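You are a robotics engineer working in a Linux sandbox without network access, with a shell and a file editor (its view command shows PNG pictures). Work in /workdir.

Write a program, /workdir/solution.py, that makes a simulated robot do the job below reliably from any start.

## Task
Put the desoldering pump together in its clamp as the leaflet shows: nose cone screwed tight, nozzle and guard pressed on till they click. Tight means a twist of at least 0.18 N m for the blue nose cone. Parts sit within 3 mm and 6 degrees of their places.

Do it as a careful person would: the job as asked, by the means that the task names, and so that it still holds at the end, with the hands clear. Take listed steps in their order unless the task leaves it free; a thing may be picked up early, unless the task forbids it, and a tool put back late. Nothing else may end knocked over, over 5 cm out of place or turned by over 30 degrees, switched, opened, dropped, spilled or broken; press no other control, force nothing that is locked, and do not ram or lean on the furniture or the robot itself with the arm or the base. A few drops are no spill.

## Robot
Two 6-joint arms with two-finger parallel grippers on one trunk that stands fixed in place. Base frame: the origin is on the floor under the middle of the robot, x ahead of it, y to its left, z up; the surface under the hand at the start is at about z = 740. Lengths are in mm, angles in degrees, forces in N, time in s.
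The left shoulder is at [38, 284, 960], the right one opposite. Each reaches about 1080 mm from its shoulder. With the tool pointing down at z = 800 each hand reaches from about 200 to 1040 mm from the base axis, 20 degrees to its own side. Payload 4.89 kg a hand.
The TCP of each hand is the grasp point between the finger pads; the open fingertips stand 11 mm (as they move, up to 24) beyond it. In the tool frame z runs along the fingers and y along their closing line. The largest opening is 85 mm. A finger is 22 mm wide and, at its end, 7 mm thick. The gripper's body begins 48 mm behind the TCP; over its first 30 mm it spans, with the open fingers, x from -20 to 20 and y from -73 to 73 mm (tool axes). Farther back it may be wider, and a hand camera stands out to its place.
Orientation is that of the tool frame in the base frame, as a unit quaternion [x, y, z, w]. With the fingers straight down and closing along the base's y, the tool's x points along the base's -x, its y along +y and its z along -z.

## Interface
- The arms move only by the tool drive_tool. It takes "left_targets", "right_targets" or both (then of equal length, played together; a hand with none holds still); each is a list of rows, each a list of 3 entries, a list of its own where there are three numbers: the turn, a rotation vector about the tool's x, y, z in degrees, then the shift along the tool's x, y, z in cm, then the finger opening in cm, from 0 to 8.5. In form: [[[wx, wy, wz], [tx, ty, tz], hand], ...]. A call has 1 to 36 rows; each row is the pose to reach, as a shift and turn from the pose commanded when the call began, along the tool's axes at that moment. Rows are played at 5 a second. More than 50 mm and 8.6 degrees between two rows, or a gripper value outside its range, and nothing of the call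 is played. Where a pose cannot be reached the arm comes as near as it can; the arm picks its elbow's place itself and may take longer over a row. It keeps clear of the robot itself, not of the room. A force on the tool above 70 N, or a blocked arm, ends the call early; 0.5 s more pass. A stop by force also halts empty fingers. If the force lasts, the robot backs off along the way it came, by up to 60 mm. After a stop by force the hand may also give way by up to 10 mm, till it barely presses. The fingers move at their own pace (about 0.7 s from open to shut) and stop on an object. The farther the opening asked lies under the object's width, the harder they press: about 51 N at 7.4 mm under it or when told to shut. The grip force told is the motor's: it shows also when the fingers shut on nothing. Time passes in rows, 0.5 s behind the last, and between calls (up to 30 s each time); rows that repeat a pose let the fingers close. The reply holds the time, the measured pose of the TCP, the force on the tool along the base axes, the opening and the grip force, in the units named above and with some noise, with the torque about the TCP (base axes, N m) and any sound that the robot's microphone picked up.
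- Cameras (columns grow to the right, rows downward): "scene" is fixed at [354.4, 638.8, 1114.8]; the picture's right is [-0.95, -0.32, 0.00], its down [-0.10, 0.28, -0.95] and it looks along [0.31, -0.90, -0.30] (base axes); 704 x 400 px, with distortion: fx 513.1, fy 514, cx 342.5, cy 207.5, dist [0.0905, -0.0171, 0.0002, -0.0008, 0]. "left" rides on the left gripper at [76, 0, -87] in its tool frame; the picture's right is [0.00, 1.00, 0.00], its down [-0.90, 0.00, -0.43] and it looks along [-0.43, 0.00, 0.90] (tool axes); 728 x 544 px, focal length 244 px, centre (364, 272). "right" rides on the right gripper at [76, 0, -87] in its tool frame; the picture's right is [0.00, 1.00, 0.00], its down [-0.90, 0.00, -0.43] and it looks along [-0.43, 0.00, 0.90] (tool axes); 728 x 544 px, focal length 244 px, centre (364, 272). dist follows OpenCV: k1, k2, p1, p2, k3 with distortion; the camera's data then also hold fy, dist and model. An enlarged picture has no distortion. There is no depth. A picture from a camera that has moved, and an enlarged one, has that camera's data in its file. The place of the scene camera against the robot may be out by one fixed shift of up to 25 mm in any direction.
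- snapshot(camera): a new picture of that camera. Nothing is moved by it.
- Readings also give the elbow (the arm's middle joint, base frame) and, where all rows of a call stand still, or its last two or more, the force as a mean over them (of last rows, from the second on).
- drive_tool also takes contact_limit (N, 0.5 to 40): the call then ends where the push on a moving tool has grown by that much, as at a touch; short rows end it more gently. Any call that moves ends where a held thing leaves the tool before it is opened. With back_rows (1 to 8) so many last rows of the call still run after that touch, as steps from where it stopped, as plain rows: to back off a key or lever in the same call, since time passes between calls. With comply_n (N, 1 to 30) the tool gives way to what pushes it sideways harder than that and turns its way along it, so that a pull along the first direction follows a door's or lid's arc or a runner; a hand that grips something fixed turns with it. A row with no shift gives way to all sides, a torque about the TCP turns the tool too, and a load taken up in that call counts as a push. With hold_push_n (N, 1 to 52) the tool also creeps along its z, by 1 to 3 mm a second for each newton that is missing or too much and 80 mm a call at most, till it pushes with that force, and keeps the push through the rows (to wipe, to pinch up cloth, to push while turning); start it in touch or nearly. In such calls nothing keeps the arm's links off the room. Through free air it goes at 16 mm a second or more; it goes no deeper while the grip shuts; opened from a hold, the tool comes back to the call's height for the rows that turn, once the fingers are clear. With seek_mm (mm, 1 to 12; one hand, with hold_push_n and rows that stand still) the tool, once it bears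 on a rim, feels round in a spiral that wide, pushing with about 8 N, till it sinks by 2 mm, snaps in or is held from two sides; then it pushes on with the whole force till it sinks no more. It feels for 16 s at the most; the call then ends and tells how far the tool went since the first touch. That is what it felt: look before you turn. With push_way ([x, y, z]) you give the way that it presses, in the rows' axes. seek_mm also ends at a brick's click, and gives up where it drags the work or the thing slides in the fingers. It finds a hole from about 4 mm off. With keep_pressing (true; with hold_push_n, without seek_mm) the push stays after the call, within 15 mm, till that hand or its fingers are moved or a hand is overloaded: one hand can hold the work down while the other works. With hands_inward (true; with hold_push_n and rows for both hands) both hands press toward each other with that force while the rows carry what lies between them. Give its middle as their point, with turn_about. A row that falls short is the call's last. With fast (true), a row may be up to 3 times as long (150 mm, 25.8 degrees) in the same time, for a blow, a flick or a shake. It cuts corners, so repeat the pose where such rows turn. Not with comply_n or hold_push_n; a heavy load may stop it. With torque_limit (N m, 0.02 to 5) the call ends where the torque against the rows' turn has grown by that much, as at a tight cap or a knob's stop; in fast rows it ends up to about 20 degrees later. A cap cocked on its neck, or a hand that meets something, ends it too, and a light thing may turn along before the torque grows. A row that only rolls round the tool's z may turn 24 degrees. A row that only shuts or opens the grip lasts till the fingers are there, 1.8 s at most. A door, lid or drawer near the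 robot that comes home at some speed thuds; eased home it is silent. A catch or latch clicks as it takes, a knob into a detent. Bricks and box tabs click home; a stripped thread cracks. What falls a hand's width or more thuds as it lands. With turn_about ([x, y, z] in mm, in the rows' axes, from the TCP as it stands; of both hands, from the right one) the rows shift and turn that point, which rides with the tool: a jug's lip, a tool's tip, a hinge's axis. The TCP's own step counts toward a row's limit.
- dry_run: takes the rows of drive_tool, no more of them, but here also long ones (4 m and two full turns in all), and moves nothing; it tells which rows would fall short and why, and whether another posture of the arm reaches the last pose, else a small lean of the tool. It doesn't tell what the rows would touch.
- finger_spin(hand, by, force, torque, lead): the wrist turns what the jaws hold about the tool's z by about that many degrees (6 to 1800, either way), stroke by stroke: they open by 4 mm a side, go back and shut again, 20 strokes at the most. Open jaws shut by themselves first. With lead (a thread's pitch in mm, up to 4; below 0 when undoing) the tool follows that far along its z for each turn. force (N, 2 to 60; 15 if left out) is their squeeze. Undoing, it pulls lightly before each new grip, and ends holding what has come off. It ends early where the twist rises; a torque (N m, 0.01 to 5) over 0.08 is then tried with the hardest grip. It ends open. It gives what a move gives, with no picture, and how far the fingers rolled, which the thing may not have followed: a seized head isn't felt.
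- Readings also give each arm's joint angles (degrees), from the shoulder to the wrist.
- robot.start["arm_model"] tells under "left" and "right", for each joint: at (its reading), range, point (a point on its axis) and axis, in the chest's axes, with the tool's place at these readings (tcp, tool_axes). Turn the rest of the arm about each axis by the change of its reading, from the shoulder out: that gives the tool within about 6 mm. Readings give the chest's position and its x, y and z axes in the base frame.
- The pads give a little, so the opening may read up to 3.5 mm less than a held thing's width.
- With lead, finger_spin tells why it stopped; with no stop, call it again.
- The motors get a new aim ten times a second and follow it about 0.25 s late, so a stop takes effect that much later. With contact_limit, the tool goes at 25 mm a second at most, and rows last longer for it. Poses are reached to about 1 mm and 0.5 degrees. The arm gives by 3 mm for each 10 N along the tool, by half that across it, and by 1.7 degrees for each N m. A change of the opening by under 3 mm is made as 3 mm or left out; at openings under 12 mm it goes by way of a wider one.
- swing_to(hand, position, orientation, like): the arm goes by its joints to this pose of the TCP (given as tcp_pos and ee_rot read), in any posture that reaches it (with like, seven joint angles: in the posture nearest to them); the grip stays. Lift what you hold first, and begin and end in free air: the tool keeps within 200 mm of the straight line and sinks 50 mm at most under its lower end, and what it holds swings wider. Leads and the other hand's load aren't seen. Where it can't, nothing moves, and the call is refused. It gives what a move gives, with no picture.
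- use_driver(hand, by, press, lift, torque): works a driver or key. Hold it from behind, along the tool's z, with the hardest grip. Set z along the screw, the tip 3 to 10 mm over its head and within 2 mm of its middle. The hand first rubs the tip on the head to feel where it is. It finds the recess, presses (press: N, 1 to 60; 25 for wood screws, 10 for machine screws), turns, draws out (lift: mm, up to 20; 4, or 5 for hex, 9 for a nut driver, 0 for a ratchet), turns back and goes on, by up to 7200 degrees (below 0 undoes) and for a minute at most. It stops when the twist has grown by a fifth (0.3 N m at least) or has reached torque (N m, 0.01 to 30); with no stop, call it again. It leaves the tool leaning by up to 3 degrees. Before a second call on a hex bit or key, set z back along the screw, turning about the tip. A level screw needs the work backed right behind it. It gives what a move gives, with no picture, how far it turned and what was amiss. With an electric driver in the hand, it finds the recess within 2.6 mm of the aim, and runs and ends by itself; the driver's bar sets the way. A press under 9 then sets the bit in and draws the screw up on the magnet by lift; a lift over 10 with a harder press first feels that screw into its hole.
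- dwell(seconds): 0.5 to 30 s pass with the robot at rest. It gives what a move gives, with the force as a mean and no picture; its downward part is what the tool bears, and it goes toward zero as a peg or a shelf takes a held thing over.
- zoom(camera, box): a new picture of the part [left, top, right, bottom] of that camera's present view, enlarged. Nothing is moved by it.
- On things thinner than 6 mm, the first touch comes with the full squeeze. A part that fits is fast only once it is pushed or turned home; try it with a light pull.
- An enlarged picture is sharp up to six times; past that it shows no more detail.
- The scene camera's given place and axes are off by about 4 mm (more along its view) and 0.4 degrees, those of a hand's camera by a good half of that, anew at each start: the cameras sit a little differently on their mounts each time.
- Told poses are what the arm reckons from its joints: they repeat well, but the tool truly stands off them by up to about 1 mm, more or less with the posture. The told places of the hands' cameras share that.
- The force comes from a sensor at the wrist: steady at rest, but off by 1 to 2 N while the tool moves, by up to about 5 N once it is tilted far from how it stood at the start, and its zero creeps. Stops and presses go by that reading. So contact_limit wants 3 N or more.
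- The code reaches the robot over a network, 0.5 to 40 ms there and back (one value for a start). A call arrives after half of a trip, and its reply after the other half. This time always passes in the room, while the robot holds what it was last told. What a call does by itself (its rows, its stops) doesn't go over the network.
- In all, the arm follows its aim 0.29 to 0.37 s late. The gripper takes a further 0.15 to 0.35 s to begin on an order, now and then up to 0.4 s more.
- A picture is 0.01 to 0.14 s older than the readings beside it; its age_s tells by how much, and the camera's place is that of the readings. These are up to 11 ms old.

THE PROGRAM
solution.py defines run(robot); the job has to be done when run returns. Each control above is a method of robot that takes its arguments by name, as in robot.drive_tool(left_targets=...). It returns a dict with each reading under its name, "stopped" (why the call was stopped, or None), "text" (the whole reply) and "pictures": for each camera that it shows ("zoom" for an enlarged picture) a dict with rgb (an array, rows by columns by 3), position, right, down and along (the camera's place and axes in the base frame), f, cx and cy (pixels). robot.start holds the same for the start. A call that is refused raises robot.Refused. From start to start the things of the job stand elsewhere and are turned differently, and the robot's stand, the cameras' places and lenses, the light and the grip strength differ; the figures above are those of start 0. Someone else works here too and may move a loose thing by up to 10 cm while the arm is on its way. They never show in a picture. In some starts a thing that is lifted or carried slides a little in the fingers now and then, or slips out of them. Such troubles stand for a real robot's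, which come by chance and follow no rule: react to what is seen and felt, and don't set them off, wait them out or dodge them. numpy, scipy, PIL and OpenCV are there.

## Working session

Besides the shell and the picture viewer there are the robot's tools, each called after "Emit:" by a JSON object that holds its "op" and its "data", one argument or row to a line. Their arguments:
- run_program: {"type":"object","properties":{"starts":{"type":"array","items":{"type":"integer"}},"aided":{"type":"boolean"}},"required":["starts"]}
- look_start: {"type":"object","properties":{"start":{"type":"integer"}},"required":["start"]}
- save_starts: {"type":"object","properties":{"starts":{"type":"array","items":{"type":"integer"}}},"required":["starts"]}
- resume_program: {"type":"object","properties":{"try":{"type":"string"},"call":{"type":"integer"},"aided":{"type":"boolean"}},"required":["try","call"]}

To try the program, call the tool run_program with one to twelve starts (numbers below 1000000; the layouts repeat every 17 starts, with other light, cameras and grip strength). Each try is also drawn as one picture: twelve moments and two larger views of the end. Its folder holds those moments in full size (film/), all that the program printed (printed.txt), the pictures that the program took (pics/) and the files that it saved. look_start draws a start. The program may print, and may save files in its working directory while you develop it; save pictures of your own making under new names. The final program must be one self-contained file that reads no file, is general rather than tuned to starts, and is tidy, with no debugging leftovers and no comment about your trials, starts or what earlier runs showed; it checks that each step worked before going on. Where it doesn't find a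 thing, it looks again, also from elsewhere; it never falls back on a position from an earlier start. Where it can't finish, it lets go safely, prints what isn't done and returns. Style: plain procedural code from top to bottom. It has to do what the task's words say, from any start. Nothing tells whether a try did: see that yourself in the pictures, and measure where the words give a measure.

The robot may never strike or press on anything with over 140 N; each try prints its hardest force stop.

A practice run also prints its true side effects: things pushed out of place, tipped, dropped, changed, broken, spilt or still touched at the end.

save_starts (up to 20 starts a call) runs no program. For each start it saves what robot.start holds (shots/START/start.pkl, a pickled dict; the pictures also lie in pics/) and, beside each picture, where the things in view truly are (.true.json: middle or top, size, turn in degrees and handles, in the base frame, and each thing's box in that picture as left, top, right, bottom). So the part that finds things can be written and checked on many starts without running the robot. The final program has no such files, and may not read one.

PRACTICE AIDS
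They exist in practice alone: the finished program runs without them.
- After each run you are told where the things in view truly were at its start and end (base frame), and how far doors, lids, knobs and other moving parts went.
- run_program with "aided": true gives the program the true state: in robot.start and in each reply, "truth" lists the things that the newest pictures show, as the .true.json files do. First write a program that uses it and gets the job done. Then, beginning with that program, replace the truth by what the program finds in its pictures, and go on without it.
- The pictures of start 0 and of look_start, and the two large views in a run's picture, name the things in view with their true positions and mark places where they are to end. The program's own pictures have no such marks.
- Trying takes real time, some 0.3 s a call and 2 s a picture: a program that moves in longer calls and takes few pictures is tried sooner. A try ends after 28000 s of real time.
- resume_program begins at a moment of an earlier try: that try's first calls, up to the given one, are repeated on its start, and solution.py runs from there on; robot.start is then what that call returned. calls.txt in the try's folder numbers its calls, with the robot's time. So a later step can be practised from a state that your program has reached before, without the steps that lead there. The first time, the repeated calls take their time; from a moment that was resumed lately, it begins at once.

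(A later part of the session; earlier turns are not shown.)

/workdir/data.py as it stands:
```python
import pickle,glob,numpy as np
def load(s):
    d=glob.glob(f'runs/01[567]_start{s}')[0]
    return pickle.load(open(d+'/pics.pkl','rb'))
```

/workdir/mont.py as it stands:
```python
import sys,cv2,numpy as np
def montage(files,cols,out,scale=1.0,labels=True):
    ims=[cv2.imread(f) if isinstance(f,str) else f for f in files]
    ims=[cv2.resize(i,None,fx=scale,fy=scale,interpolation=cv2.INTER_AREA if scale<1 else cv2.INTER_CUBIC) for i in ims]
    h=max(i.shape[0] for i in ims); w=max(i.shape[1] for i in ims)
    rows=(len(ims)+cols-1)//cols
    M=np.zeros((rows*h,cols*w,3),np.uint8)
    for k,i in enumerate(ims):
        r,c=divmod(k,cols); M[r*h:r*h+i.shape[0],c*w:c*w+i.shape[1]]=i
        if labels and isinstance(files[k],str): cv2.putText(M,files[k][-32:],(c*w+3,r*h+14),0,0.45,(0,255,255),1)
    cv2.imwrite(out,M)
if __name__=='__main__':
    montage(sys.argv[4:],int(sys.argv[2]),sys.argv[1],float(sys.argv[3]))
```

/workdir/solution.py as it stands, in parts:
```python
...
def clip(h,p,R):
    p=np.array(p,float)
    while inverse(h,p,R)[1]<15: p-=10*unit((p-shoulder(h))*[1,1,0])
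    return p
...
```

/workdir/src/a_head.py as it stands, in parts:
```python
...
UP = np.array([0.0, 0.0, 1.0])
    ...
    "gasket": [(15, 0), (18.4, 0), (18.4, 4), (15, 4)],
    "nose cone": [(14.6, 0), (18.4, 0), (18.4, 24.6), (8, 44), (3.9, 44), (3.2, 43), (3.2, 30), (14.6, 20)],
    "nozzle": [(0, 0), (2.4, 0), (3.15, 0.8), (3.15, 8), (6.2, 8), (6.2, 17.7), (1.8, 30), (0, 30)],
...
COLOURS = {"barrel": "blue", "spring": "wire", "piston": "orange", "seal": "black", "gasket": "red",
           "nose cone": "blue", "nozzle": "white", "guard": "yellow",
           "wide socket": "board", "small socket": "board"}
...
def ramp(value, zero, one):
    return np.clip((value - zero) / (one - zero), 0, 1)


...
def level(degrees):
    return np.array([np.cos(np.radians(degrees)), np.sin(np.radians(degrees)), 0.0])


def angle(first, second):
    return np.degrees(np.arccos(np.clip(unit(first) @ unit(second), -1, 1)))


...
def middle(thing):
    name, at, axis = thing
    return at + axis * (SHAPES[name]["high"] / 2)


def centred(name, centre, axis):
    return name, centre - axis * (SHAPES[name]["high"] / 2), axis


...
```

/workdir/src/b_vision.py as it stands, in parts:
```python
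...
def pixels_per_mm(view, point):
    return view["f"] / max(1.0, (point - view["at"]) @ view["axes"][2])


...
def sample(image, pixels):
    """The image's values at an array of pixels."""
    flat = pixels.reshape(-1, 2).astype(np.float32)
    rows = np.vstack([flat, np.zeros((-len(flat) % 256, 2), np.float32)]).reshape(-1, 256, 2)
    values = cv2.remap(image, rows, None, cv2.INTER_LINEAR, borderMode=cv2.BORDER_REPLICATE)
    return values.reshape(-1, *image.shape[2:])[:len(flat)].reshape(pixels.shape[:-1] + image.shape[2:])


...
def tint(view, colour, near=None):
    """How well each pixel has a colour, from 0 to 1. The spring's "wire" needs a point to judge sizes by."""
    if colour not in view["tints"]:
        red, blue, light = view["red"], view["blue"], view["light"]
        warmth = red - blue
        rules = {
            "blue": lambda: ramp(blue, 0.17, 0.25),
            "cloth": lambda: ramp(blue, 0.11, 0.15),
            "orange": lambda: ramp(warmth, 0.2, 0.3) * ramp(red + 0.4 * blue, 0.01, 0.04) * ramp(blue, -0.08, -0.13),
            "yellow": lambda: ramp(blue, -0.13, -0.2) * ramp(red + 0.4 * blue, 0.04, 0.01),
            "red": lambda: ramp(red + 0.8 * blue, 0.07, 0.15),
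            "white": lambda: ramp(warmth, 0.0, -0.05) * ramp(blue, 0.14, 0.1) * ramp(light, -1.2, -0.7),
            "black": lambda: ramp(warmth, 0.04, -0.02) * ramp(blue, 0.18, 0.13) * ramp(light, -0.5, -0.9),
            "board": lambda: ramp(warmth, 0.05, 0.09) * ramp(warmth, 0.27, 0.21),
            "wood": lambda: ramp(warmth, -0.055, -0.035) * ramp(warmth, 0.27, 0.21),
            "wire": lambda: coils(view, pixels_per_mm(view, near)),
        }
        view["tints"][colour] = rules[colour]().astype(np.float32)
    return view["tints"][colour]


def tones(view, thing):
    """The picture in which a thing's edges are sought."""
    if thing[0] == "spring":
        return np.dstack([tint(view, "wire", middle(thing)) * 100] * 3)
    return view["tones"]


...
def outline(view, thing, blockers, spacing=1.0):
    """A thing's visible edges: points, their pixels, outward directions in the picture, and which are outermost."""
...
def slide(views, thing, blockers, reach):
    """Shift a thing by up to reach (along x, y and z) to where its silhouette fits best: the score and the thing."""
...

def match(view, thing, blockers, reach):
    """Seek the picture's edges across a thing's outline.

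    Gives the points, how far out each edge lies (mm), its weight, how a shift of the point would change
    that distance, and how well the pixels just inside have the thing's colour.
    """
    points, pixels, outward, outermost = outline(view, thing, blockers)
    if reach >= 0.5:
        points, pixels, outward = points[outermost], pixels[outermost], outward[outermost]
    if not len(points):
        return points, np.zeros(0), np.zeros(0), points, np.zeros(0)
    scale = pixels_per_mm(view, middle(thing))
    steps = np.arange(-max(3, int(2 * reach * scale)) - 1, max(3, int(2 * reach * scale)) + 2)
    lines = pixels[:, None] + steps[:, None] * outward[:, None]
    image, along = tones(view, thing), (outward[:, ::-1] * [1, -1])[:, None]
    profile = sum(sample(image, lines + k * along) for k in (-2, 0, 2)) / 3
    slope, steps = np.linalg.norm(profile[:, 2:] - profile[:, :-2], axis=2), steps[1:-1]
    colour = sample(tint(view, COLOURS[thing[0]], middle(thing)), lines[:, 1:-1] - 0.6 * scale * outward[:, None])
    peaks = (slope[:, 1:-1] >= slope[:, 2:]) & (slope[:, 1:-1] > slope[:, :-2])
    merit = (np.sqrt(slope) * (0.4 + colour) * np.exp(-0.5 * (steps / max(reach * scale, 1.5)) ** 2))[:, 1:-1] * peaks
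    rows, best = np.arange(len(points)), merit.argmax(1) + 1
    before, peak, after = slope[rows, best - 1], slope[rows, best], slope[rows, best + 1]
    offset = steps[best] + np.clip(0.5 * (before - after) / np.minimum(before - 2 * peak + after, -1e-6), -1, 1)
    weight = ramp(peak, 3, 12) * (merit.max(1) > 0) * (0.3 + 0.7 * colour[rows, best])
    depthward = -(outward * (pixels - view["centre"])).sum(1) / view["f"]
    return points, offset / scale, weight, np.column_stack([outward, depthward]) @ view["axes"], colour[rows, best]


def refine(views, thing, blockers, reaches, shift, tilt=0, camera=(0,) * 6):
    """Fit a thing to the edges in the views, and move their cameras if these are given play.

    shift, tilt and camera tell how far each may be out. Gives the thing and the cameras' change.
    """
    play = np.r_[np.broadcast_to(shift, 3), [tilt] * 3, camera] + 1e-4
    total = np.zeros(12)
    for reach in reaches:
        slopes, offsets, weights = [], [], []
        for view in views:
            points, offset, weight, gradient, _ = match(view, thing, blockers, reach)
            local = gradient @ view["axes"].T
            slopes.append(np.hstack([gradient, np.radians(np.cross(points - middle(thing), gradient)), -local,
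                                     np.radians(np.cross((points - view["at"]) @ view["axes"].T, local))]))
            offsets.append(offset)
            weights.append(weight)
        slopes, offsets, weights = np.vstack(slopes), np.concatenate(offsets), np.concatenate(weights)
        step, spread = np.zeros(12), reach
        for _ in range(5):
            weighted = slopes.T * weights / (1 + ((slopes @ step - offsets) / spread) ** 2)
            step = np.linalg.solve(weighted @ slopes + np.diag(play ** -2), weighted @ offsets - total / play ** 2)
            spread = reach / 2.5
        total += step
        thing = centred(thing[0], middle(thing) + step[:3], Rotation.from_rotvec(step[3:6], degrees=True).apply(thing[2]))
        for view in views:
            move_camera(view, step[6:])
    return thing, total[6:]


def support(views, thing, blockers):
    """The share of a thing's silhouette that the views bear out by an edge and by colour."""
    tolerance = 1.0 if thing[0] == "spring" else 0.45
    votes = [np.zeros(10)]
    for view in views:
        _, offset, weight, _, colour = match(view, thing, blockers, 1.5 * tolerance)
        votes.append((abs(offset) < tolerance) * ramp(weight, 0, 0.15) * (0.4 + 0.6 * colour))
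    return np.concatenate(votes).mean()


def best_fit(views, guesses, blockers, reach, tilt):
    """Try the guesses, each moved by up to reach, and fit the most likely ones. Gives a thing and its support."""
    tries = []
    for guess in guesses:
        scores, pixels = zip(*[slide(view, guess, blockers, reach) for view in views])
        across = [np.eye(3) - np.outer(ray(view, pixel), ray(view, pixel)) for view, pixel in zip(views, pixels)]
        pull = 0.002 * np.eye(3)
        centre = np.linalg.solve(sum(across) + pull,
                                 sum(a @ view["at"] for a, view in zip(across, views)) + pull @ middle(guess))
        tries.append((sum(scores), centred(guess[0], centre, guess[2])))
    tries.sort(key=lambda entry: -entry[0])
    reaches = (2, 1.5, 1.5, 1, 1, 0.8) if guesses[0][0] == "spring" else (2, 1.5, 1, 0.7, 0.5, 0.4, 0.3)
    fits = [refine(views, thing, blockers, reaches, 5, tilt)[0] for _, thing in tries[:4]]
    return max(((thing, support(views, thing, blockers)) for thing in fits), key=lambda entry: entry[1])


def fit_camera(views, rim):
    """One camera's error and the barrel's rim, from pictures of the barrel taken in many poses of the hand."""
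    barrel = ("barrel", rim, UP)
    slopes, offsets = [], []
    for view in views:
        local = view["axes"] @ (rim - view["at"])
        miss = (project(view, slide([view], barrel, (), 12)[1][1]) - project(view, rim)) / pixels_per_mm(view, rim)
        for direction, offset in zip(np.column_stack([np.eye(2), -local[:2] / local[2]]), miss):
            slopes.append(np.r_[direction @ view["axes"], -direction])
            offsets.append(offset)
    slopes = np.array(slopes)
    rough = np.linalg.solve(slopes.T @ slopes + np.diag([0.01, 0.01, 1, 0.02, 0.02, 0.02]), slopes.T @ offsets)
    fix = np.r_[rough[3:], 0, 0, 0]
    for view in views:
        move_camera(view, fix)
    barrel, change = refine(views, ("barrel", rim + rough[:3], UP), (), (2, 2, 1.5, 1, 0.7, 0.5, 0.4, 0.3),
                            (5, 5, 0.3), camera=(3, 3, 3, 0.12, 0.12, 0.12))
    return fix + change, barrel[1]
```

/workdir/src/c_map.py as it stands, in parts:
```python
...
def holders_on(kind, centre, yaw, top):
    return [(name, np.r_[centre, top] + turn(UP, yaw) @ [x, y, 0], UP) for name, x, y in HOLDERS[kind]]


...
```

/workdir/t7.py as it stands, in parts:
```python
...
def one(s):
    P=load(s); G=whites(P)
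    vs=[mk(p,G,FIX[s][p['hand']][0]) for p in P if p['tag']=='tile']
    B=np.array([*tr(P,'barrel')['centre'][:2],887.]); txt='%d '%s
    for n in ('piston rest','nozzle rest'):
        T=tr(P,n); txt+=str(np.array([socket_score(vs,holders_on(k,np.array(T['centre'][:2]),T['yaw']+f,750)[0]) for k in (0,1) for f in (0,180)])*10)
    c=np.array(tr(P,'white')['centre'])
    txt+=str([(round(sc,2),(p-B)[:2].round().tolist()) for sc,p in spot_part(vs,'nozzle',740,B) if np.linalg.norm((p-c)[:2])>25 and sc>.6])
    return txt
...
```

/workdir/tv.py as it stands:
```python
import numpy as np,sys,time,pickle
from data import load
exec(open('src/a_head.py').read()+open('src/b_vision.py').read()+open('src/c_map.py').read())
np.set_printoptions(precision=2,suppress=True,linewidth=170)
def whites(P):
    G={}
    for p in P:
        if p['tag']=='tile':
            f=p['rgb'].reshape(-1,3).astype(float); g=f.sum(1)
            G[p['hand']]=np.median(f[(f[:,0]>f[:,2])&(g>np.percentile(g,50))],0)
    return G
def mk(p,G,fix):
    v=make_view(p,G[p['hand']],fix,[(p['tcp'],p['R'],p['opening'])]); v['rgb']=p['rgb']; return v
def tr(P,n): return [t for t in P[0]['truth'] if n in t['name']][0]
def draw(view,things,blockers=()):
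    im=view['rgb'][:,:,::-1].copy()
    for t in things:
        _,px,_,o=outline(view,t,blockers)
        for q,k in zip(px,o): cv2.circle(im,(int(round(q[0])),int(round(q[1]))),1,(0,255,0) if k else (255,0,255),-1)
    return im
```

```bash
cd /workdir && python3 - <<'E'
s=open('src/b_vision.py').read()
a=s.index('def match('); b=s.index('def refine(')
s=s[:a]+'''def match(view, thing, blockers, reach, inner=False):
    """Seek the picture's edges across a thing's silhouette, and across its inner edges if asked.

    Gives the points, how far out each edge lies (mm), its weight, how a shift of the point would change
    that distance, how well the pixels just inside have the thing's colour, and which points are outermost.
    """
    points, pixels, outward, outermost = outline(view, thing, blockers)
    if not inner:
        points, pixels, outward, outermost = [column[outermost] for column in (points, pixels, outward, outermost)]
    if not len(points):
        return points, np.zeros(0), np.zeros(0), points, np.zeros(0), outermost
    scale = pixels_per_mm(view, middle(thing))
    steps = np.arange(-max(3, int(2 * reach * scale)) - 1, max(3, int(2 * reach * scale)) + 2)
    lines = pixels[:, None] + steps[:, None] * outward[:, None]
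    image, along = tones(view, thing), (outward[:, ::-1] * [1, -1])[:, None]
    profile = sum(sample(image, lines + k * along) for k in (-2, 0, 2)) / 3
    slope, steps = np.linalg.norm(profile[:, 2:] - profile[:, :-2], axis=2), steps[1:-1]
    colour = sample(tint(view, COLOURS[thing[0]], middle(thing)), lines[:, 1:-1] - 0.6 * scale * outward[:, None])
    peaks = (slope[:, 1:-1] >= slope[:, 2:]) & (slope[:, 1:-1] > slope[:, :-2])
    merit = (np.sqrt(slope) * (0.4 + colour) * np.exp(-0.5 * (steps / max(reach * scale, 1.5)) ** 2))[:, 1:-1] * peaks
    rows, best = np.arange(len(points)), merit.argmax(1) + 1
    before, peak, after = slope[rows, best - 1], slope[rows, best], slope[rows, best + 1]
    offset = steps[best] + np.clip(0.5 * (before - after) / np.minimum(before - 2 * peak + after, -1e-6), -1, 1)
    weight = ramp(peak, 3, 12) * (merit.max(1) > 0) * (0.3 + 0.7 * colour[rows, best])
    depthward = -(outward * (pixels - view["centre"])).sum(1) / view["f"]
    gradient = np.column_stack([outward, depthward]) @ view["axes"]
    return points, offset / scale, weight, gradient, colour[rows, best], outermost


'''+s[b:]
s=s.replace("points, offset, weight, gradient, _ = match(view, thing, blockers, reach)","points, offset, weight, gradient, _, _ = match(view, thing, blockers, reach, inner=reach < 0.5)")
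s=s.replace("_, offset, weight, _, colour = match(view, thing, blockers, 1.5 * tolerance)","_, offset, weight, _, colour, _ = match(view, thing, blockers, 1.5 * tolerance)")
a=s.index('def best_fit('); b=s.index('def fit_camera(')
s=s[:a]+'''def inner_support(views, thing, blockers):
    """How far the views speak for or against a thing's inner edges; it tells a part's two ends apart."""
    votes, count = 0.0, 10
    for view in views:
        _, offset, weight, _, _, outermost = match(view, thing, blockers, 0.45, inner=True)
        votes += ((abs(offset) < 0.4) * ramp(weight, 0, 0.2) - 0.3)[~outermost].sum()
        count += outermost.sum()
    return votes / count


def resting_axes(name):
    """The ways a part may stand or lie."""
    if name == "gasket":
        return [UP]
    if name in ("spring", "seal"):
        return [UP] + [level(heading) for heading in range(0, 180, 15)]
    return [UP, -UP] + [level(heading) for heading in range(0, 360, 20)]


def best_fit(views, guesses, blockers, reach, tilt):
    """Try the guesses, each moved by up to reach, and fit the most likely ones. Gives a thing and its support."""
    tries = sorted((slide(views, guess, blockers, reach) for guess in guesses), key=lambda entry: -entry[0])
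    reaches = (2, 1.5, 1.5, 1, 1, 0.8) if guesses[0][0] == "spring" else (2, 1.5, 1, 0.7, 0.5, 0.4, 0.3)
    fits = [refine(views, thing, blockers, reaches, 5, tilt)[0] for _, thing in tries[:5]]
    best = max(fits, key=lambda thing: support(views, thing, blockers) + inner_support(views, thing, blockers))
    return best, support(views, best, blockers)


'''+s[b:]
s=s.replace('''            "cloth": lambda''','''            "glossy blue": lambda: 0.5 * ramp(warmth, 0.0, -0.08) * ramp(blue, 0.03, 0.08) + 0.5 * ramp(blue, 0.12, 0.22),
            "cloth": lambda''')
open('src/b_vision.py','w').write(s)
s=open('src/a_head.py').read()
s=s.replace('"nose cone": "blue", "nozzle"','"nose cone": "glossy blue", "nozzle"')
open('src/a_head.py','w').write(s)
E
cat > t2.py <<'E'
from tv import *
from multiprocessing import Pool
from mont import montage
FIX=pickle.load(open('fix.pkl','rb'))
TAG={'spring':'spring','orange':'piston','seal':'seal','gasket':'gasket','cone':'nose cone','white':'nozzle','guard':'guard'}
def one(s):
    P=load(s); G=whites(P); txt=''; ims={}
    rng=np.random.default_rng(s)
    for tag,name in TAG.items():
        vs=[mk(p,G,FIX[s][p['hand']][0]) for p in P if p['tag']==tag]
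        T=tr(P,tag); c=np.array(T['centre'])
        bl=[holders_on(k,np.array(tr(P,n)['centre'][:2]),tr(P,n)['yaw'],750)[0] for k,n in enumerate(('piston rest','nozzle rest'))]
        g=c+rng.uniform(-8,8,3)
        t=time.time(); th,sup=best_fit(vs,[centred(name,g,a) for a in resting_axes(name)],bl,(16,16,14),15)
        dt=time.time()-t
        rev=refine(vs,centred(name,middle(th),-th[2]),bl,(2,1.5,1,.7,.5,.4,.3),5,15)[0]
        txt+='%d %-9s err %-20s tilt %5.1f (%2d) sup %.2f %5.2f | rev %.2f %5.2f %.1fs\n'%(s,name,middle(th)-c,angle(th[2],UP),T['tilt'],sup,inner_support(vs,th,bl),support(vs,rev,bl),inner_support(vs,rev,bl),dt)
        ims[name]=[draw(v,[th],bl) for v in vs]
    return txt,ims
if __name__=='__main__':
    cv2.setNumThreads(1)
    R=Pool(2).map(one,[s for s in FIX if s>=int(sys.argv[1])])
    L=''.join(t for t,_ in R).splitlines()
    for n in (sys.argv[2:] or TAG.values()):
        print('\n'.join(l for l in L if ' '+n+' ' in l))
        montage([i[72:472,164:564] for _,ims in R for i in ims[n]],6,'v/fit_%s.png'%n.replace(' ',''),0.6)
E
time python3 t2.py 51
```

```text
51 spring    err [ 0.17 -2.64  1.87]  tilt   0.9 ( 0) sup 0.66  0.00 | rev 0.60  0.00 2.3s
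52 spring    err [0.94 0.51 0.14]     tilt   1.4 ( 0) sup 0.60  0.00 | rev 0.57  0.00 2.1s
54 spring    err [ 0.44 -1.22  1.57]  tilt   0.7 ( 0) sup 0.68  0.00 | rev 0.67  0.00 1.8s
55 spring    err [-0.02 -0.85  2.  ]  tilt   0.9 ( 0) sup 0.68  0.00 | rev 0.68  0.00 2.0s
57 spring    err [ 1.2  -1.9   3.93]  tilt   1.0 ( 0) sup 0.65  0.00 | rev 0.59  0.00 2.2s
59 spring    err [ 0.41 -1.43  0.71]  tilt   0.5 ( 0) sup 0.63  0.00 | rev 0.63  0.00 2.2s
60 spring    err [-0.18  0.03 -0.45]  tilt   0.6 ( 0) sup 0.70  0.00 | rev 0.70  0.00 2.3s
62 spring    err [-0.46 -0.88  1.76]  tilt   0.7 ( 0) sup 0.70  0.00 | rev 0.68  0.00 2.2s
65 spring    err [0.56 0.08 0.2 ]     tilt   0.6 ( 0) sup 0.72  0.00 | rev 0.66  0.00 2.0s
51 piston    err [ 0.02 -1.52  0.84]  tilt   0.2 ( 0) sup 0.62  0.40 | rev 0.50  0.07 1.8s
52 piston    err [ 0.37  1.1  -1.06]  tilt   1.5 ( 0) sup 0.70  0.54 | rev 0.46 -0.05 2.0s
54 piston    err [ 0.18 -0.22 -0.26]  tilt   0.7 ( 0) sup 0.88  0.70 | rev 0.47 -0.00 1.6s
55 piston    err [-0.12  0.12  1.3 ]  tilt   0.2 ( 0) sup 0.66  0.50 | rev 0.46 -0.06 1.9s
57 piston    err [ 1.3  -1.04  1.57]  tilt   0.5 ( 0) sup 0.61  0.33 | rev 0.47  0.00 1.6s
59 piston    err [ 0.64 -0.38 -1.07]  tilt  90.3 (90) sup 0.82  0.32 | rev 0.35  0.07 2.1s
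60 piston    err [-0.19  0.13 -0.05]  tilt  77.2 (77) sup 0.63  0.33 | rev 0.30 -0.00 2.1s
62 piston    err [-0.98  0.27  0.39]  tilt   0.6 ( 0) sup 0.69  0.44 | rev 0.46 -0.02 2.1s
65 piston    err [-0.09 -0.4  -0.11]  tilt  90.4 (90) sup 0.46  0.10 | rev 0.27 -0.11 1.9s
51 seal      err [-1.11 -1.44  0.07]  tilt   0.2 ( 0) sup 0.48  0.21 | rev 0.48  0.22 1.1s
52 seal      err [-0.21 -0.52  0.17]  tilt   0.4 ( 0) sup 0.70  0.43 | rev 0.70  0.44 1.1s
54 seal      err [ 0.51 -0.87 -0.26]  tilt   0.1 ( 0) sup 0.69  0.47 | rev 0.69  0.47 1.1s
55 seal      err [0.4  0.98 0.02]     tilt   0.4 ( 0) sup 0.52  0.34 | rev 0.52  0.34 1.0s
57 seal      err [ 1.43 -2.48  4.53]  tilt   1.4 ( 0) sup 0.57  0.20 | rev 0.56  0.21 1.1s
59 seal      err [ 0.55 -0.85 -0.42]  tilt   0.3 ( 0) sup 0.69  0.47 | rev 0.69  0.47 1.2s
60 seal      err [0.12 0.21 0.27]     tilt   1.5 ( 0) sup 0.50  0.29 | rev 0.50  0.25 1.1s
62 seal      err [-1.16  0.36  0.1 ]  tilt   0.8 ( 0) sup 0.47  0.20 | rev 0.48  0.20 1.1s
65 seal      err [0.19 0.1  0.53]     tilt   1.1 ( 0) sup 0.69  0.36 | rev 0.69  0.36 1.1s
51 gasket    err [ 0.67 -0.73 -0.42]  tilt   0.5 ( 0) sup 0.63  0.14 | rev 0.74  0.09 0.2s
52 gasket    err [ 0.39 -0.26 -0.64]  tilt   0.7 ( 0) sup 0.95  0.20 | rev 0.95  0.20 0.2s
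54 gasket    err [ 0.41 -0.32 -0.13]  tilt   1.0 ( 0) sup 0.94  0.21 | rev 0.93  0.22 0.2s
55 gasket    err [0.06 1.31 0.14]     tilt   1.2 ( 0) sup 0.94  0.21 | rev 0.94  0.21 0.2s
57 gasket    err [ 1.68 -0.95  2.04]  tilt   0.4 ( 0) sup 0.66  0.11 | rev 0.66  0.10 0.2s
59 gasket    err [ 0.86 -0.97 -0.21]  tilt   1.8 ( 0) sup 0.90  0.19 | rev 0.90  0.21 0.2s
60 gasket    err [-0.37  0.46  0.07]  tilt   0.5 ( 0) sup 0.96  0.25 | rev 0.96  0.25 0.2s
62 gasket    err [-0.75  0.28  0.25]  tilt   2.0 ( 0) sup 0.79  0.15 | rev 0.79  0.15 0.2s
65 gasket    err [-0.6  -0.67 -0.02]  tilt   1.8 ( 0) sup 0.81  0.16 | rev 0.80  0.17 0.2s
51 nose cone err [-0.32  0.58 -0.08]  tilt   0.8 ( 0) sup 0.71  0.15 | rev 0.37 -0.19 2.3s
52 nose cone err [0.75 1.32 0.12]     tilt   0.3 ( 0) sup 0.70  0.19 | rev 0.38 -0.18 2.1s
54 nose cone err [-0.19 -1.88 -0.34]  tilt   0.2 ( 0) sup 0.72  0.21 | rev 0.20 -0.15 2.7s
55 nose cone err [0.44 1.01 0.81]     tilt   1.3 ( 0) sup 0.62  0.13 | rev 0.35 -0.16 2.3s
57 nose cone err [-0.78  0.69 -0.03]  tilt   1.4 ( 0) sup 0.63  0.10 | rev 0.32 -0.17 2.4s
59 nose cone err [ 0.9  -0.23  0.01]  tilt   0.8 ( 0) sup 0.75  0.15 | rev 0.36 -0.17 2.5s
60 nose cone err [-0.2   0.5   0.19]  tilt   0.5 ( 0) sup 0.76  0.12 | rev 0.35 -0.16 2.4s
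62 nose cone err [-0.01 -0.25 -0.46]  tilt   0.1 ( 0) sup 0.77  0.21 | rev 0.18 -0.18 2.3s
65 nose cone err [0.26 0.06 0.36]     tilt   0.2 ( 0) sup 0.79  0.20 | rev 0.34 -0.14 2.4s
51 nozzle    err [-0.66  0.51 -0.82]  tilt  89.5 (90) sup 0.83  0.19 | rev 0.49  0.01 1.4s
52 nozzle    err [ 0.87  0.73 -0.66]  tilt  90.6 (90) sup 0.79  0.06 | rev 0.44  0.01 1.2s
54 nozzle    err [-0.27 -1.45 -0.01]  tilt   1.0 ( 0) sup 0.61  0.08 | rev 0.55 -0.02 1.5s
55 nozzle    err [0.03 1.32 1.02]     tilt   0.5 ( 0) sup 0.55  0.06 | rev 0.51 -0.05 1.4s
57 nozzle    err [-1.31  0.17  0.87]  tilt  92.2 (90) sup 0.60  0.01 | rev 0.41  0.00 1.4s
59 nozzle    err [0.37 0.83 0.8 ]     tilt   0.8 ( 0) sup 0.67  0.05 | rev 0.62 -0.04 1.3s
60 nozzle    err [ 0.73  0.18 -0.04]  tilt  91.8 (90) sup 0.59  0.11 | rev 0.44 -0.04 1.4s
62 nozzle    err [-0.26  0.21 -0.35]  tilt  89.6 (90) sup 0.85  0.19 | rev 0.56 -0.01 1.4s
65 nozzle    err [-0.13 -0.46 -0.31]  tilt  89.7 (90) sup 0.85  0.18 | rev 0.56 -0.03 1.4s
51 guard     err [-0.67  0.85 -0.27]  tilt  90.4 (90) sup 0.93  0.30 | rev 0.79 -0.07 1.6s
52 guard     err [-0.22  1.45 -0.07]  tilt   0.3 ( 0) sup 0.94  0.31 | rev 0.94  0.14 1.7s
54 guard     err [ 0.13 -1.73 -0.54]  tilt  90.7 (90) sup 0.86  0.45 | rev 0.77  0.10 1.8s
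55 guard     err [0.1  1.31 0.09]     tilt   1.1 ( 0) sup 0.70  0.16 | rev 0.74  0.05 1.7s
57 guard     err [-0.82  0.19 -1.03]  tilt  90.4 (90) sup 0.88  0.49 | rev 0.84  0.06 1.6s
59 guard     err [ 0.29 -0.    0.88]  tilt   0.4 ( 0) sup 0.73  0.17 | rev 0.73  0.05 1.5s
60 guard     err [ 0.32 -0.16  0.81]  tilt  89.8 (90) sup 0.87  0.44 | rev 0.85  0.10 1.6s
62 guard     err [-0.02  0.11 -1.44]  tilt  90.6 (90) sup 0.91  0.31 | rev 0.85  0.09 1.7s
65 guard     err [-0.63  0.23  0.27]  tilt  90.0 (90) sup 0.92  0.48 | rev 0.86  0.08 1.6s
real	1m1.038s
user	1m46.504s
sys	0m1.184s
```

```bash
cd /workdir && ls runs/012_start4 runs/014_start4; for r in 011 012 013 014; do echo == $r; cut -c1-170 runs/${r}_start4/log.txt | tail -42; done
```

```text
runs/012_start4:
calls.txt
film
film.png
log.txt
pics
pics.pkl
printed.txt
solution.py

runs/014_start4:
calls.txt
film
film.png
log.txt
pics
pics.pkl
printed.txt
solution.py
== 011
  72.9 grip 12.5 [632.7, -99.0, 959.9] F [0.4, -0.1, -0.5] Tz -0.03 op 12.9 0.0  
  74.4  [632.7, -99.0, 959.9] F [0.3, -0.6, -0.7] Tz -0.04 op 12.9 0.1  
  75.3 939.0 [633.2, -98.7, 938.7] F [0.2, -0.5, 0.4] Tz 0.01 op 12.9 0.1  
  76.7  [632.7, -98.6, 936.8] F [0.0, -0.4, 0.6] Tz 0.03 op 12.9 0.0  
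  78.2  [632.9, -98.7, 935.1] F [-0.1, -0.4, 1.9] Tz 0.01 op 12.9 0.0  
  79.6  [633.4, -98.9, 934.4] F [-0.4, -0.1, 3.9] Tz 0.01 op 12.9 0.7  
  81.1  [633.4, -99.1, 932.7] F [-0.2, -0.6, 4.7] Tz 0.0 op 12.9 0.5  
  82.5  [633.7, -99.1, 932.4] F [-0.4, -0.1, 7.5] Tz 0.0 op 12.9 0.4  
  84.0  [633.8, -99.1, 932.2] F [-0.7, 0.5, 9.6] Tz 0.01 op 12.9 0.1  
  85.5  [633.8, -99.1, 931.8] F [-1.3, 1.4, 13.2] Tz 0.01 op 12.9 0.3  
  86.9  [633.3, -99.0, 931.2] F [-1.1, 1.1, 17.2] Tz 0.0 op 12.9 0.4  
  88.3  [633.3, -98.8, 925.7] F [-1.1, 0.9, 9.7] Tz 0.0 op 12.9 0.4  
  89.8  [633.0, -98.9, 923.4] F [-1.1, 0.7, 9.7] Tz 0.0 op 12.9 0.4  
  91.2  [633.2, -98.8, 921.0] F [-0.7, 0.6, 9.3] Tz 0.0 op 12.9 0.5  
  92.7  [633.1, -98.7, 920.0] F [-1.0, 1.0, 9.7] Tz -0.01 op 12.9 0.4  
  94.2  [633.0, -98.6, 919.8] F [-2.5, 1.7, 13.1] Tz 0.0 op 12.9 0.9  
  96.6 960.0 [633.4, -99.6, 953.5] F [0.1, -0.4, -0.7] Tz 0.0 op 12.9 0.1  
== 012
  97.5 924.0 [633.3, -98.9, 923.8] F [0.5, -0.3, -0.2] Tz -0.02 op 12.9 0.0  
 100.1 push 15 [633.3, -99.0, 917.9] F [-0.2, 0.5, 15.5] Tz -0.01 op 12.9 0.7  
 102.8 push 25 [633.6, -99.0, 917.8] F [-3.2, 2.9, 25.1] Tz -0.01 op 13.3 2.3  
 105.5 push 35 [633.5, -99.1, 917.7] F [-3.1, 3.4, 34.2] Tz 0.01 op 13.3 2.7  
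 106.5 960.0 [632.9, -98.9, 941.9] F [-0.1, -0.3, -0.7] Tz -0.01 op 12.9 0.0  
 111.2 779.0 [678.6, 63.5, 779.2] F [-0.1, -0.4, 0.6] Tz -0.02 op 59.2 0.1  
 113.2 grip 34.0 [678.6, 63.5, 779.3] F [0.1, -0.7, 0.7] Tz -0.02 op 36.6 18.4  
 114.5 809.0 [677.9, 63.9, 808.9] F [0.1, -0.5, -0.9] Tz -0.03 op 36.6 18.4  
 118.2 980.0 [634.3, -99.4, 979.6] F [-0.5, -0.6, -0.2] Tz 0.0 op 36.6 18.3  
 119.2 935.0 [633.8, -99.1, 934.9] F [0.0, 0.1, 0.3] Tz 0.0 op 36.6 18.7  
 123.0 895.0 [633.4, -98.9, 896.5] F [-0.2, -0.1, 1.0] Tz 0.0 op 36.6 18.4 stopped in row 14 (left hand): the force on the tool changed by as muc 
 124.7 grip 55.0 [633.4, -99.0, 896.5] F [-0.4, -0.6, 0.4] Tz 0.0 op 54.8 0.2  
 127.6 1000.0 [599.1, 150.3, 1000.1] F [0.4, -1.4, 0.3] Tz 0.01 op 54.8 0.0  
 130.8 1000.0 [600.6, -300.3, 1000.2] F [-0.4, 0.5, 0.2] Tz -0.01 op 85.1 0.1  
 134.3 980.4 [587.2, 28.6, 981.0] F [1.1, 0.4, -0.2] Tz -0.2 op 54.8 0.0  
 138.4 781.0 [672.6, -312.5, 780.9] F [-0.6, 0.2, 0.8] Tz -0.01 op 59.2 0.1  
 140.8 grip 32.0 [672.6, -311.4, 780.9] F [-0.5, 0.1, 1.0] Tz -0.01 op 36.3 19.1  
 142.3 811.0 [671.6, -312.3, 810.8] F [-0.3, 0.1, -0.8] Tz -0.01 op 36.3 19.8  
 145.7 980.0 [634.2, -98.2, 978.8] F [0.0, -0.4, -0.1] Tz 0.0 op 36.3 20.1  
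 146.8 937.0 [633.9, -99.3, 937.2] F [0.0, 0.1, 0.6] Tz 0.01 op 36.3 19.4  
 150.4 909.0 [633.9, -99.2, 916.0] F [0.0, 0.3, 1.3] Tz 0.0 op 36.3 19.4 stopped in row 15 (right hand): the force on the tool changed by as mu 
 181.0 spin [633.8, -99.2, 914.3] F [-0.3, 0.1, 0.1] Tz -0.02 op 54.4 0.1  {'fingers rolled': 360.0, 'strokes': 4}
 211.9 spin [633.1, -99.1, 912.4] F [0.2, 0.1, 0.1] Tz -0.01 op 54.4 0.0  {'fingers rolled': 360.0, 'strokes': 4}
 242.2 spin [632.5, -99.4, 911.1] F [-0.1, 0.2, 0.0] Tz 0.01 op 54.4 0.0  {'fingers rolled': 360.0, 'strokes': 4}
 255.6 spin [632.5, -99.8, 911.1] F [-0.3, 0.0, 0.6] Tz 0.01 op 54.4 0.0 the twist at the wrist rose to the torque asked for {'fingers rolled': 0.0, 'strokes': 2}
 268.6 spin [632.5, -101.1, 910.9] F [-0.3, 0.1, -0.1] Tz 0.0 op 54.4 0.1 the twist at the wrist rose to the torque asked for {'fingers rolled': 0.0, 'strokes': 2}
== 013
 246.2 911.0 [633.8, -99.2, 911.1] F [-0.5, 0.0, 0.4] Tz -0.02 op 54.4 0.1  
 247.0 911.0 [633.0, -99.0, 910.9] F [-0.3, 0.0, 0.1] Tz 0.0 op 54.4 0.0  
 249.0 grip 20.0 [633.4, -99.1, 911.0] F [1.3, -0.7, 0.6] Tz 0.01 op 36.6 41.2  
 250.5  [633.4, -99.1, 911.0] F [1.6, -1.0, 0.4] Tz 0.0 op 36.6 40.2  
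 251.9 roll -39.8 [633.4, -99.1, 911.0] F [-3.3, -2.6, 16.4] Tz 0.21 op 36.6 40.6  
 253.4 roll -37.0 [633.3, -99.1, 910.9] F [-2.2, -2.3, 15.2] Tz 0.44 op 36.6 40.8  
 254.8 roll -34.1 [633.4, -98.9, 910.5] F [-1.5, 0.9, 16.1] Tz 0.41 op 36.6 40.5  
 256.3 roll -30.9 [633.2, -99.2, 910.0] F [-0.1, 1.1, 14.0] Tz 0.35 op 36.6 40.9  
 257.7 roll -27.8 [633.3, -99.1, 909.5] F [-1.2, 0.6, 15.7] Tz 0.21 op 36.6 41.2  
 259.1 roll -24.8 [632.8, -99.1, 909.1] F [-0.7, -1.9, 15.1] Tz 0.35 op 36.3 40.5  
 260.7 roll -22.1 [632.9, -99.0, 908.9] F [-1.0, 0.4, 13.3] Tz 0.42 op 36.3 40.5  
 262.1 roll -19.5 [632.8, -99.0, 908.7] F [-0.5, -1.7, 13.7] Tz 0.6 op 36.3 40.6  
 263.6 roll -16.4 [632.9, -99.0, 908.3] F [-0.1, 0.1, 15.9] Tz 0.57 op 36.3 40.8  
 265.0 roll -13.7 [632.8, -99.1, 908.1] F [0.3, 0.0, 14.0] Tz 0.74 op 36.3 40.8  
 266.6 roll -10.1 [633.1, -98.7, 907.8] F [-1.5, 0.6, 15.6] Tz 0.46 op 36.6 40.9  
 268.1 roll -7.5 [632.9, -98.8, 907.4] F [-0.1, 0.9, 15.2] Tz 0.48 op 36.6 40.6  
 269.5 roll -4.1 [633.0, -99.0, 906.9] F [-0.7, 0.9, 14.3] Tz 0.27 op 36.6 41.1  
 270.9 roll -1.0 [633.0, -98.9, 906.3] F [-1.3, 0.8, 15.8] Tz 0.36 op 36.6 40.8  
 272.5 roll 2.3 [632.8, -98.9, 905.7] F [-1.5, 0.1, 15.2] Tz 0.23 op 36.6 40.6  
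 273.9 roll 4.6 [632.7, -99.0, 905.5] F [-1.7, 0.1, 16.3] Tz 0.35 op 36.3 41.2  
 275.4 roll 7.6 [632.7, -98.9, 905.2] F [-1.7, -0.1, 16.9] Tz 0.62 op 36.3 40.4  
 276.8 roll 10.4 [632.8, -98.7, 904.8] F [-1.9, 0.5, 14.9] Tz 0.82 op 36.3 41.1  
 278.2 roll 13.8 [633.3, -98.6, 904.5] F [-0.1, 1.2, 13.0] Tz 0.51 op 36.6 41.0  
 279.6 roll 16.9 [633.1, -98.9, 904.0] F [-1.7, 0.8, 15.6] Tz 0.51 op 36.6 40.6  
 281.1 roll 20.1 [633.2, -98.8, 903.5] F [-1.6, 0.7, 16.0] Tz 0.39 op 36.6 40.6  
 282.5 roll 23.1 [632.9, -98.8, 903.0] F [-0.6, 1.0, 13.8] Tz 0.3 op 36.6 40.8  
 284.0 roll 26.4 [632.9, -98.7, 902.5] F [-1.6, 0.8, 15.2] Tz 0.2 op 36.6 40.9  
 285.4 roll 28.6 [633.2, -98.7, 902.3] F [-1.7, 0.9, 15.2] Tz 0.58 op 36.3 40.7  
 286.8 roll 31.8 [633.1, -98.6, 902.0] F [-0.3, 1.1, 14.6] Tz 0.66 op 36.3 40.9  
 288.3 roll 34.0 [633.2, -98.4, 901.7] F [-0.7, 1.3, 15.9] Tz 0.8 op 36.3 40.5  
 289.7 roll 37.6 [633.5, -98.5, 901.4] F [-0.7, 1.4, 15.0] Tz 0.64 op 36.6 40.6  
 291.1 roll 40.7 [633.6, -98.7, 900.9] F [-1.5, 0.9, 15.8] Tz 0.51 op 36.6 40.8  
 292.6 roll 43.8 [633.9, -98.8, 900.8] F [1.3, 1.1, 15.5] Tz 0.51 op 36.6 40.9  
 294.0 roll 47.3 [634.4, -99.0, 900.6] F [1.7, 0.9, 15.2] Tz 0.49 op 36.6 40.4  
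== 014
 285.3  [634.2, -101.0, 957.3] F [-0.3, 0.2, 0.9] Tz 0.03 op 11.8 40.3  
 286.7  [634.2, -100.9, 956.6] F [-0.4, 0.0, 2.9] Tz 0.02 op 11.8 40.8  
 288.1  [634.3, -100.9, 955.8] F [-0.6, 0.1, 5.3] Tz 0.02 op 11.8 40.6  
 289.6  [634.1, -100.7, 955.6] F [-1.4, 0.1, 8.5] Tz 0.01 op 11.8 40.5  
 291.0  [633.8, -100.5, 955.3] F [-2.5, -0.1, 12.1] Tz 0.01 op 11.8 41.0  
 292.4  [633.7, -100.4, 955.1] F [-2.9, -1.0, 17.4] Tz 0.01 op 11.8 40.6  
 293.9  [633.4, -100.4, 953.2] F [-4.9, 1.8, 18.2] Tz 0.01 op 11.8 41.2  
 295.3  [633.7, -100.2, 950.4] F [-4.9, 1.7, 16.4] Tz 0.01 op 11.8 40.9  {'heard': 'snap'}
 296.8  [633.5, -100.3, 948.9] F [-5.3, 1.5, 16.9] Tz 0.02 op 11.8 40.9  
 298.2  [633.5, -100.3, 948.9] F [-5.7, 1.2, 20.0] Tz 0.02 op 11.8 40.7  
 299.6  [633.6, -100.2, 948.7] F [-6.7, 1.0, 23.8] Tz 0.02 op 11.8 40.6  
 301.1  [633.6, -100.1, 948.6] F [-7.7, 0.4, 28.0] Tz 0.02 op 11.8 40.8  
 302.5  [633.8, -100.1, 947.6] F [-7.6, 0.3, 30.4] Tz 0.02 op 11.8 41.0  
 304.0  [634.0, -100.0, 947.1] F [-5.8, 0.0, 32.7] Tz 0.02 op 11.8 41.2  
 305.4  [634.0, -100.0, 947.0] F [-6.9, -0.4, 37.9] Tz 0.02 op 11.8 41.0  
 306.8  [634.0, -100.0, 946.9] F [-7.4, -0.4, 40.2] Tz 0.01 op 11.8 40.9  
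 309.3 grip 30.0 [634.1, -100.0, 947.0] F [-0.2, 0.3, 0.4] Tz 0.01 op 29.6 0.1  
 315.3 784.0 [621.6, -315.1, 785.0] F [-0.5, 0.0, 0.6] Tz 0.0 op 39.6 0.1  
 317.1 grip 6.0 [621.6, -315.1, 785.0] F [-0.4, -0.1, 0.8] Tz 0.0 op 17.8 41.3  
 318.4 814.0 [620.8, -315.0, 813.7] F [-0.8, -0.2, -0.1] Tz -0.01 op 17.8 40.3  
 321.8 1000.0 [633.6, -100.5, 999.6] F [-0.4, -0.4, 0.6] Tz 0.0 op 17.8 40.5  
 322.7 981.0 [634.6, -101.8, 981.1] F [0.1, 0.0, 0.8] Tz 0.01 op 17.8 40.8  
 324.1 971.0 [633.5, -100.9, 970.7] F [-0.4, 0.1, 0.5] Tz 0.02 op 17.8 40.9  
 325.6  [633.6, -101.0, 968.5] F [-0.3, 0.1, 0.8] Tz 0.01 op 17.8 40.4  
 327.0  [633.4, -100.8, 966.7] F [-0.4, 0.2, 0.8] Tz 0.02 op 17.8 41.1  
 328.4  [633.9, -100.9, 965.2] F [-0.3, 1.0, 1.3] Tz 0.02 op 17.8 40.4  
 329.9  [633.7, -100.6, 963.1] F [-0.5, 0.4, 0.4] Tz 0.01 op 17.8 41.0  
 331.3  [633.7, -100.3, 961.0] F [-0.2, 0.2, 0.4] Tz 0.01 op 17.8 41.0  
 332.8  [633.7, -100.5, 959.1] F [-0.1, -0.3, 0.5] Tz 0.01 op 17.8 40.4  
 334.2  [633.9, -100.4, 957.0] F [-0.5, 0.4, 0.9] Tz 0.01 op 17.8 40.5  
 335.6  [634.1, -100.4, 956.6] F [-0.3, 0.1, 4.1] Tz 0.0 op 17.8 41.3  
 337.1  [633.9, -99.9, 955.7] F [-1.5, 0.4, 7.2] Tz 0.01 op 17.8 40.7  {'heard': 'snap'}
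 338.5  [633.9, -99.8, 955.7] F [-2.1, -0.9, 10.9] Tz 0.01 op 17.8 40.6  
 339.9  [633.8, -100.0, 955.7] F [-2.4, 1.0, 15.1] Tz 0.01 op 17.8 40.9  
 341.4  [633.8, -99.8, 955.6] F [-3.5, -1.4, 19.4] Tz 0.01 op 17.8 40.8  
 342.8  [633.8, -100.0, 955.6] F [-4.1, -0.1, 24.2] Tz 0.01 op 17.8 40.6  
 344.3  [633.8, -99.8, 955.5] F [-4.8, -2.2, 26.3] Tz 0.01 op 17.8 40.7  
 345.7  [634.0, -99.9, 955.2] F [-4.2, -0.4, 29.0] Tz 0.01 op 17.8 41.0  
 347.1  [634.2, -99.8, 953.4] F [-4.9, -1.9, 30.4] Tz 0.0 op 17.0 40.9  
 348.6  [634.4, -100.0, 952.7] F [-2.4, 0.0, 32.2] Tz 0.02 op 17.0 41.0  
 350.0  [634.3, -100.0, 951.1] F [-2.3, -0.1, 33.5] Tz 0.01 op 17.0 41.0  
 352.1 grip 35.0 [635.3, -100.0, 950.0] F [-0.4, 0.0, 0.8] Tz 0.0 op 35.5 0.0  
```

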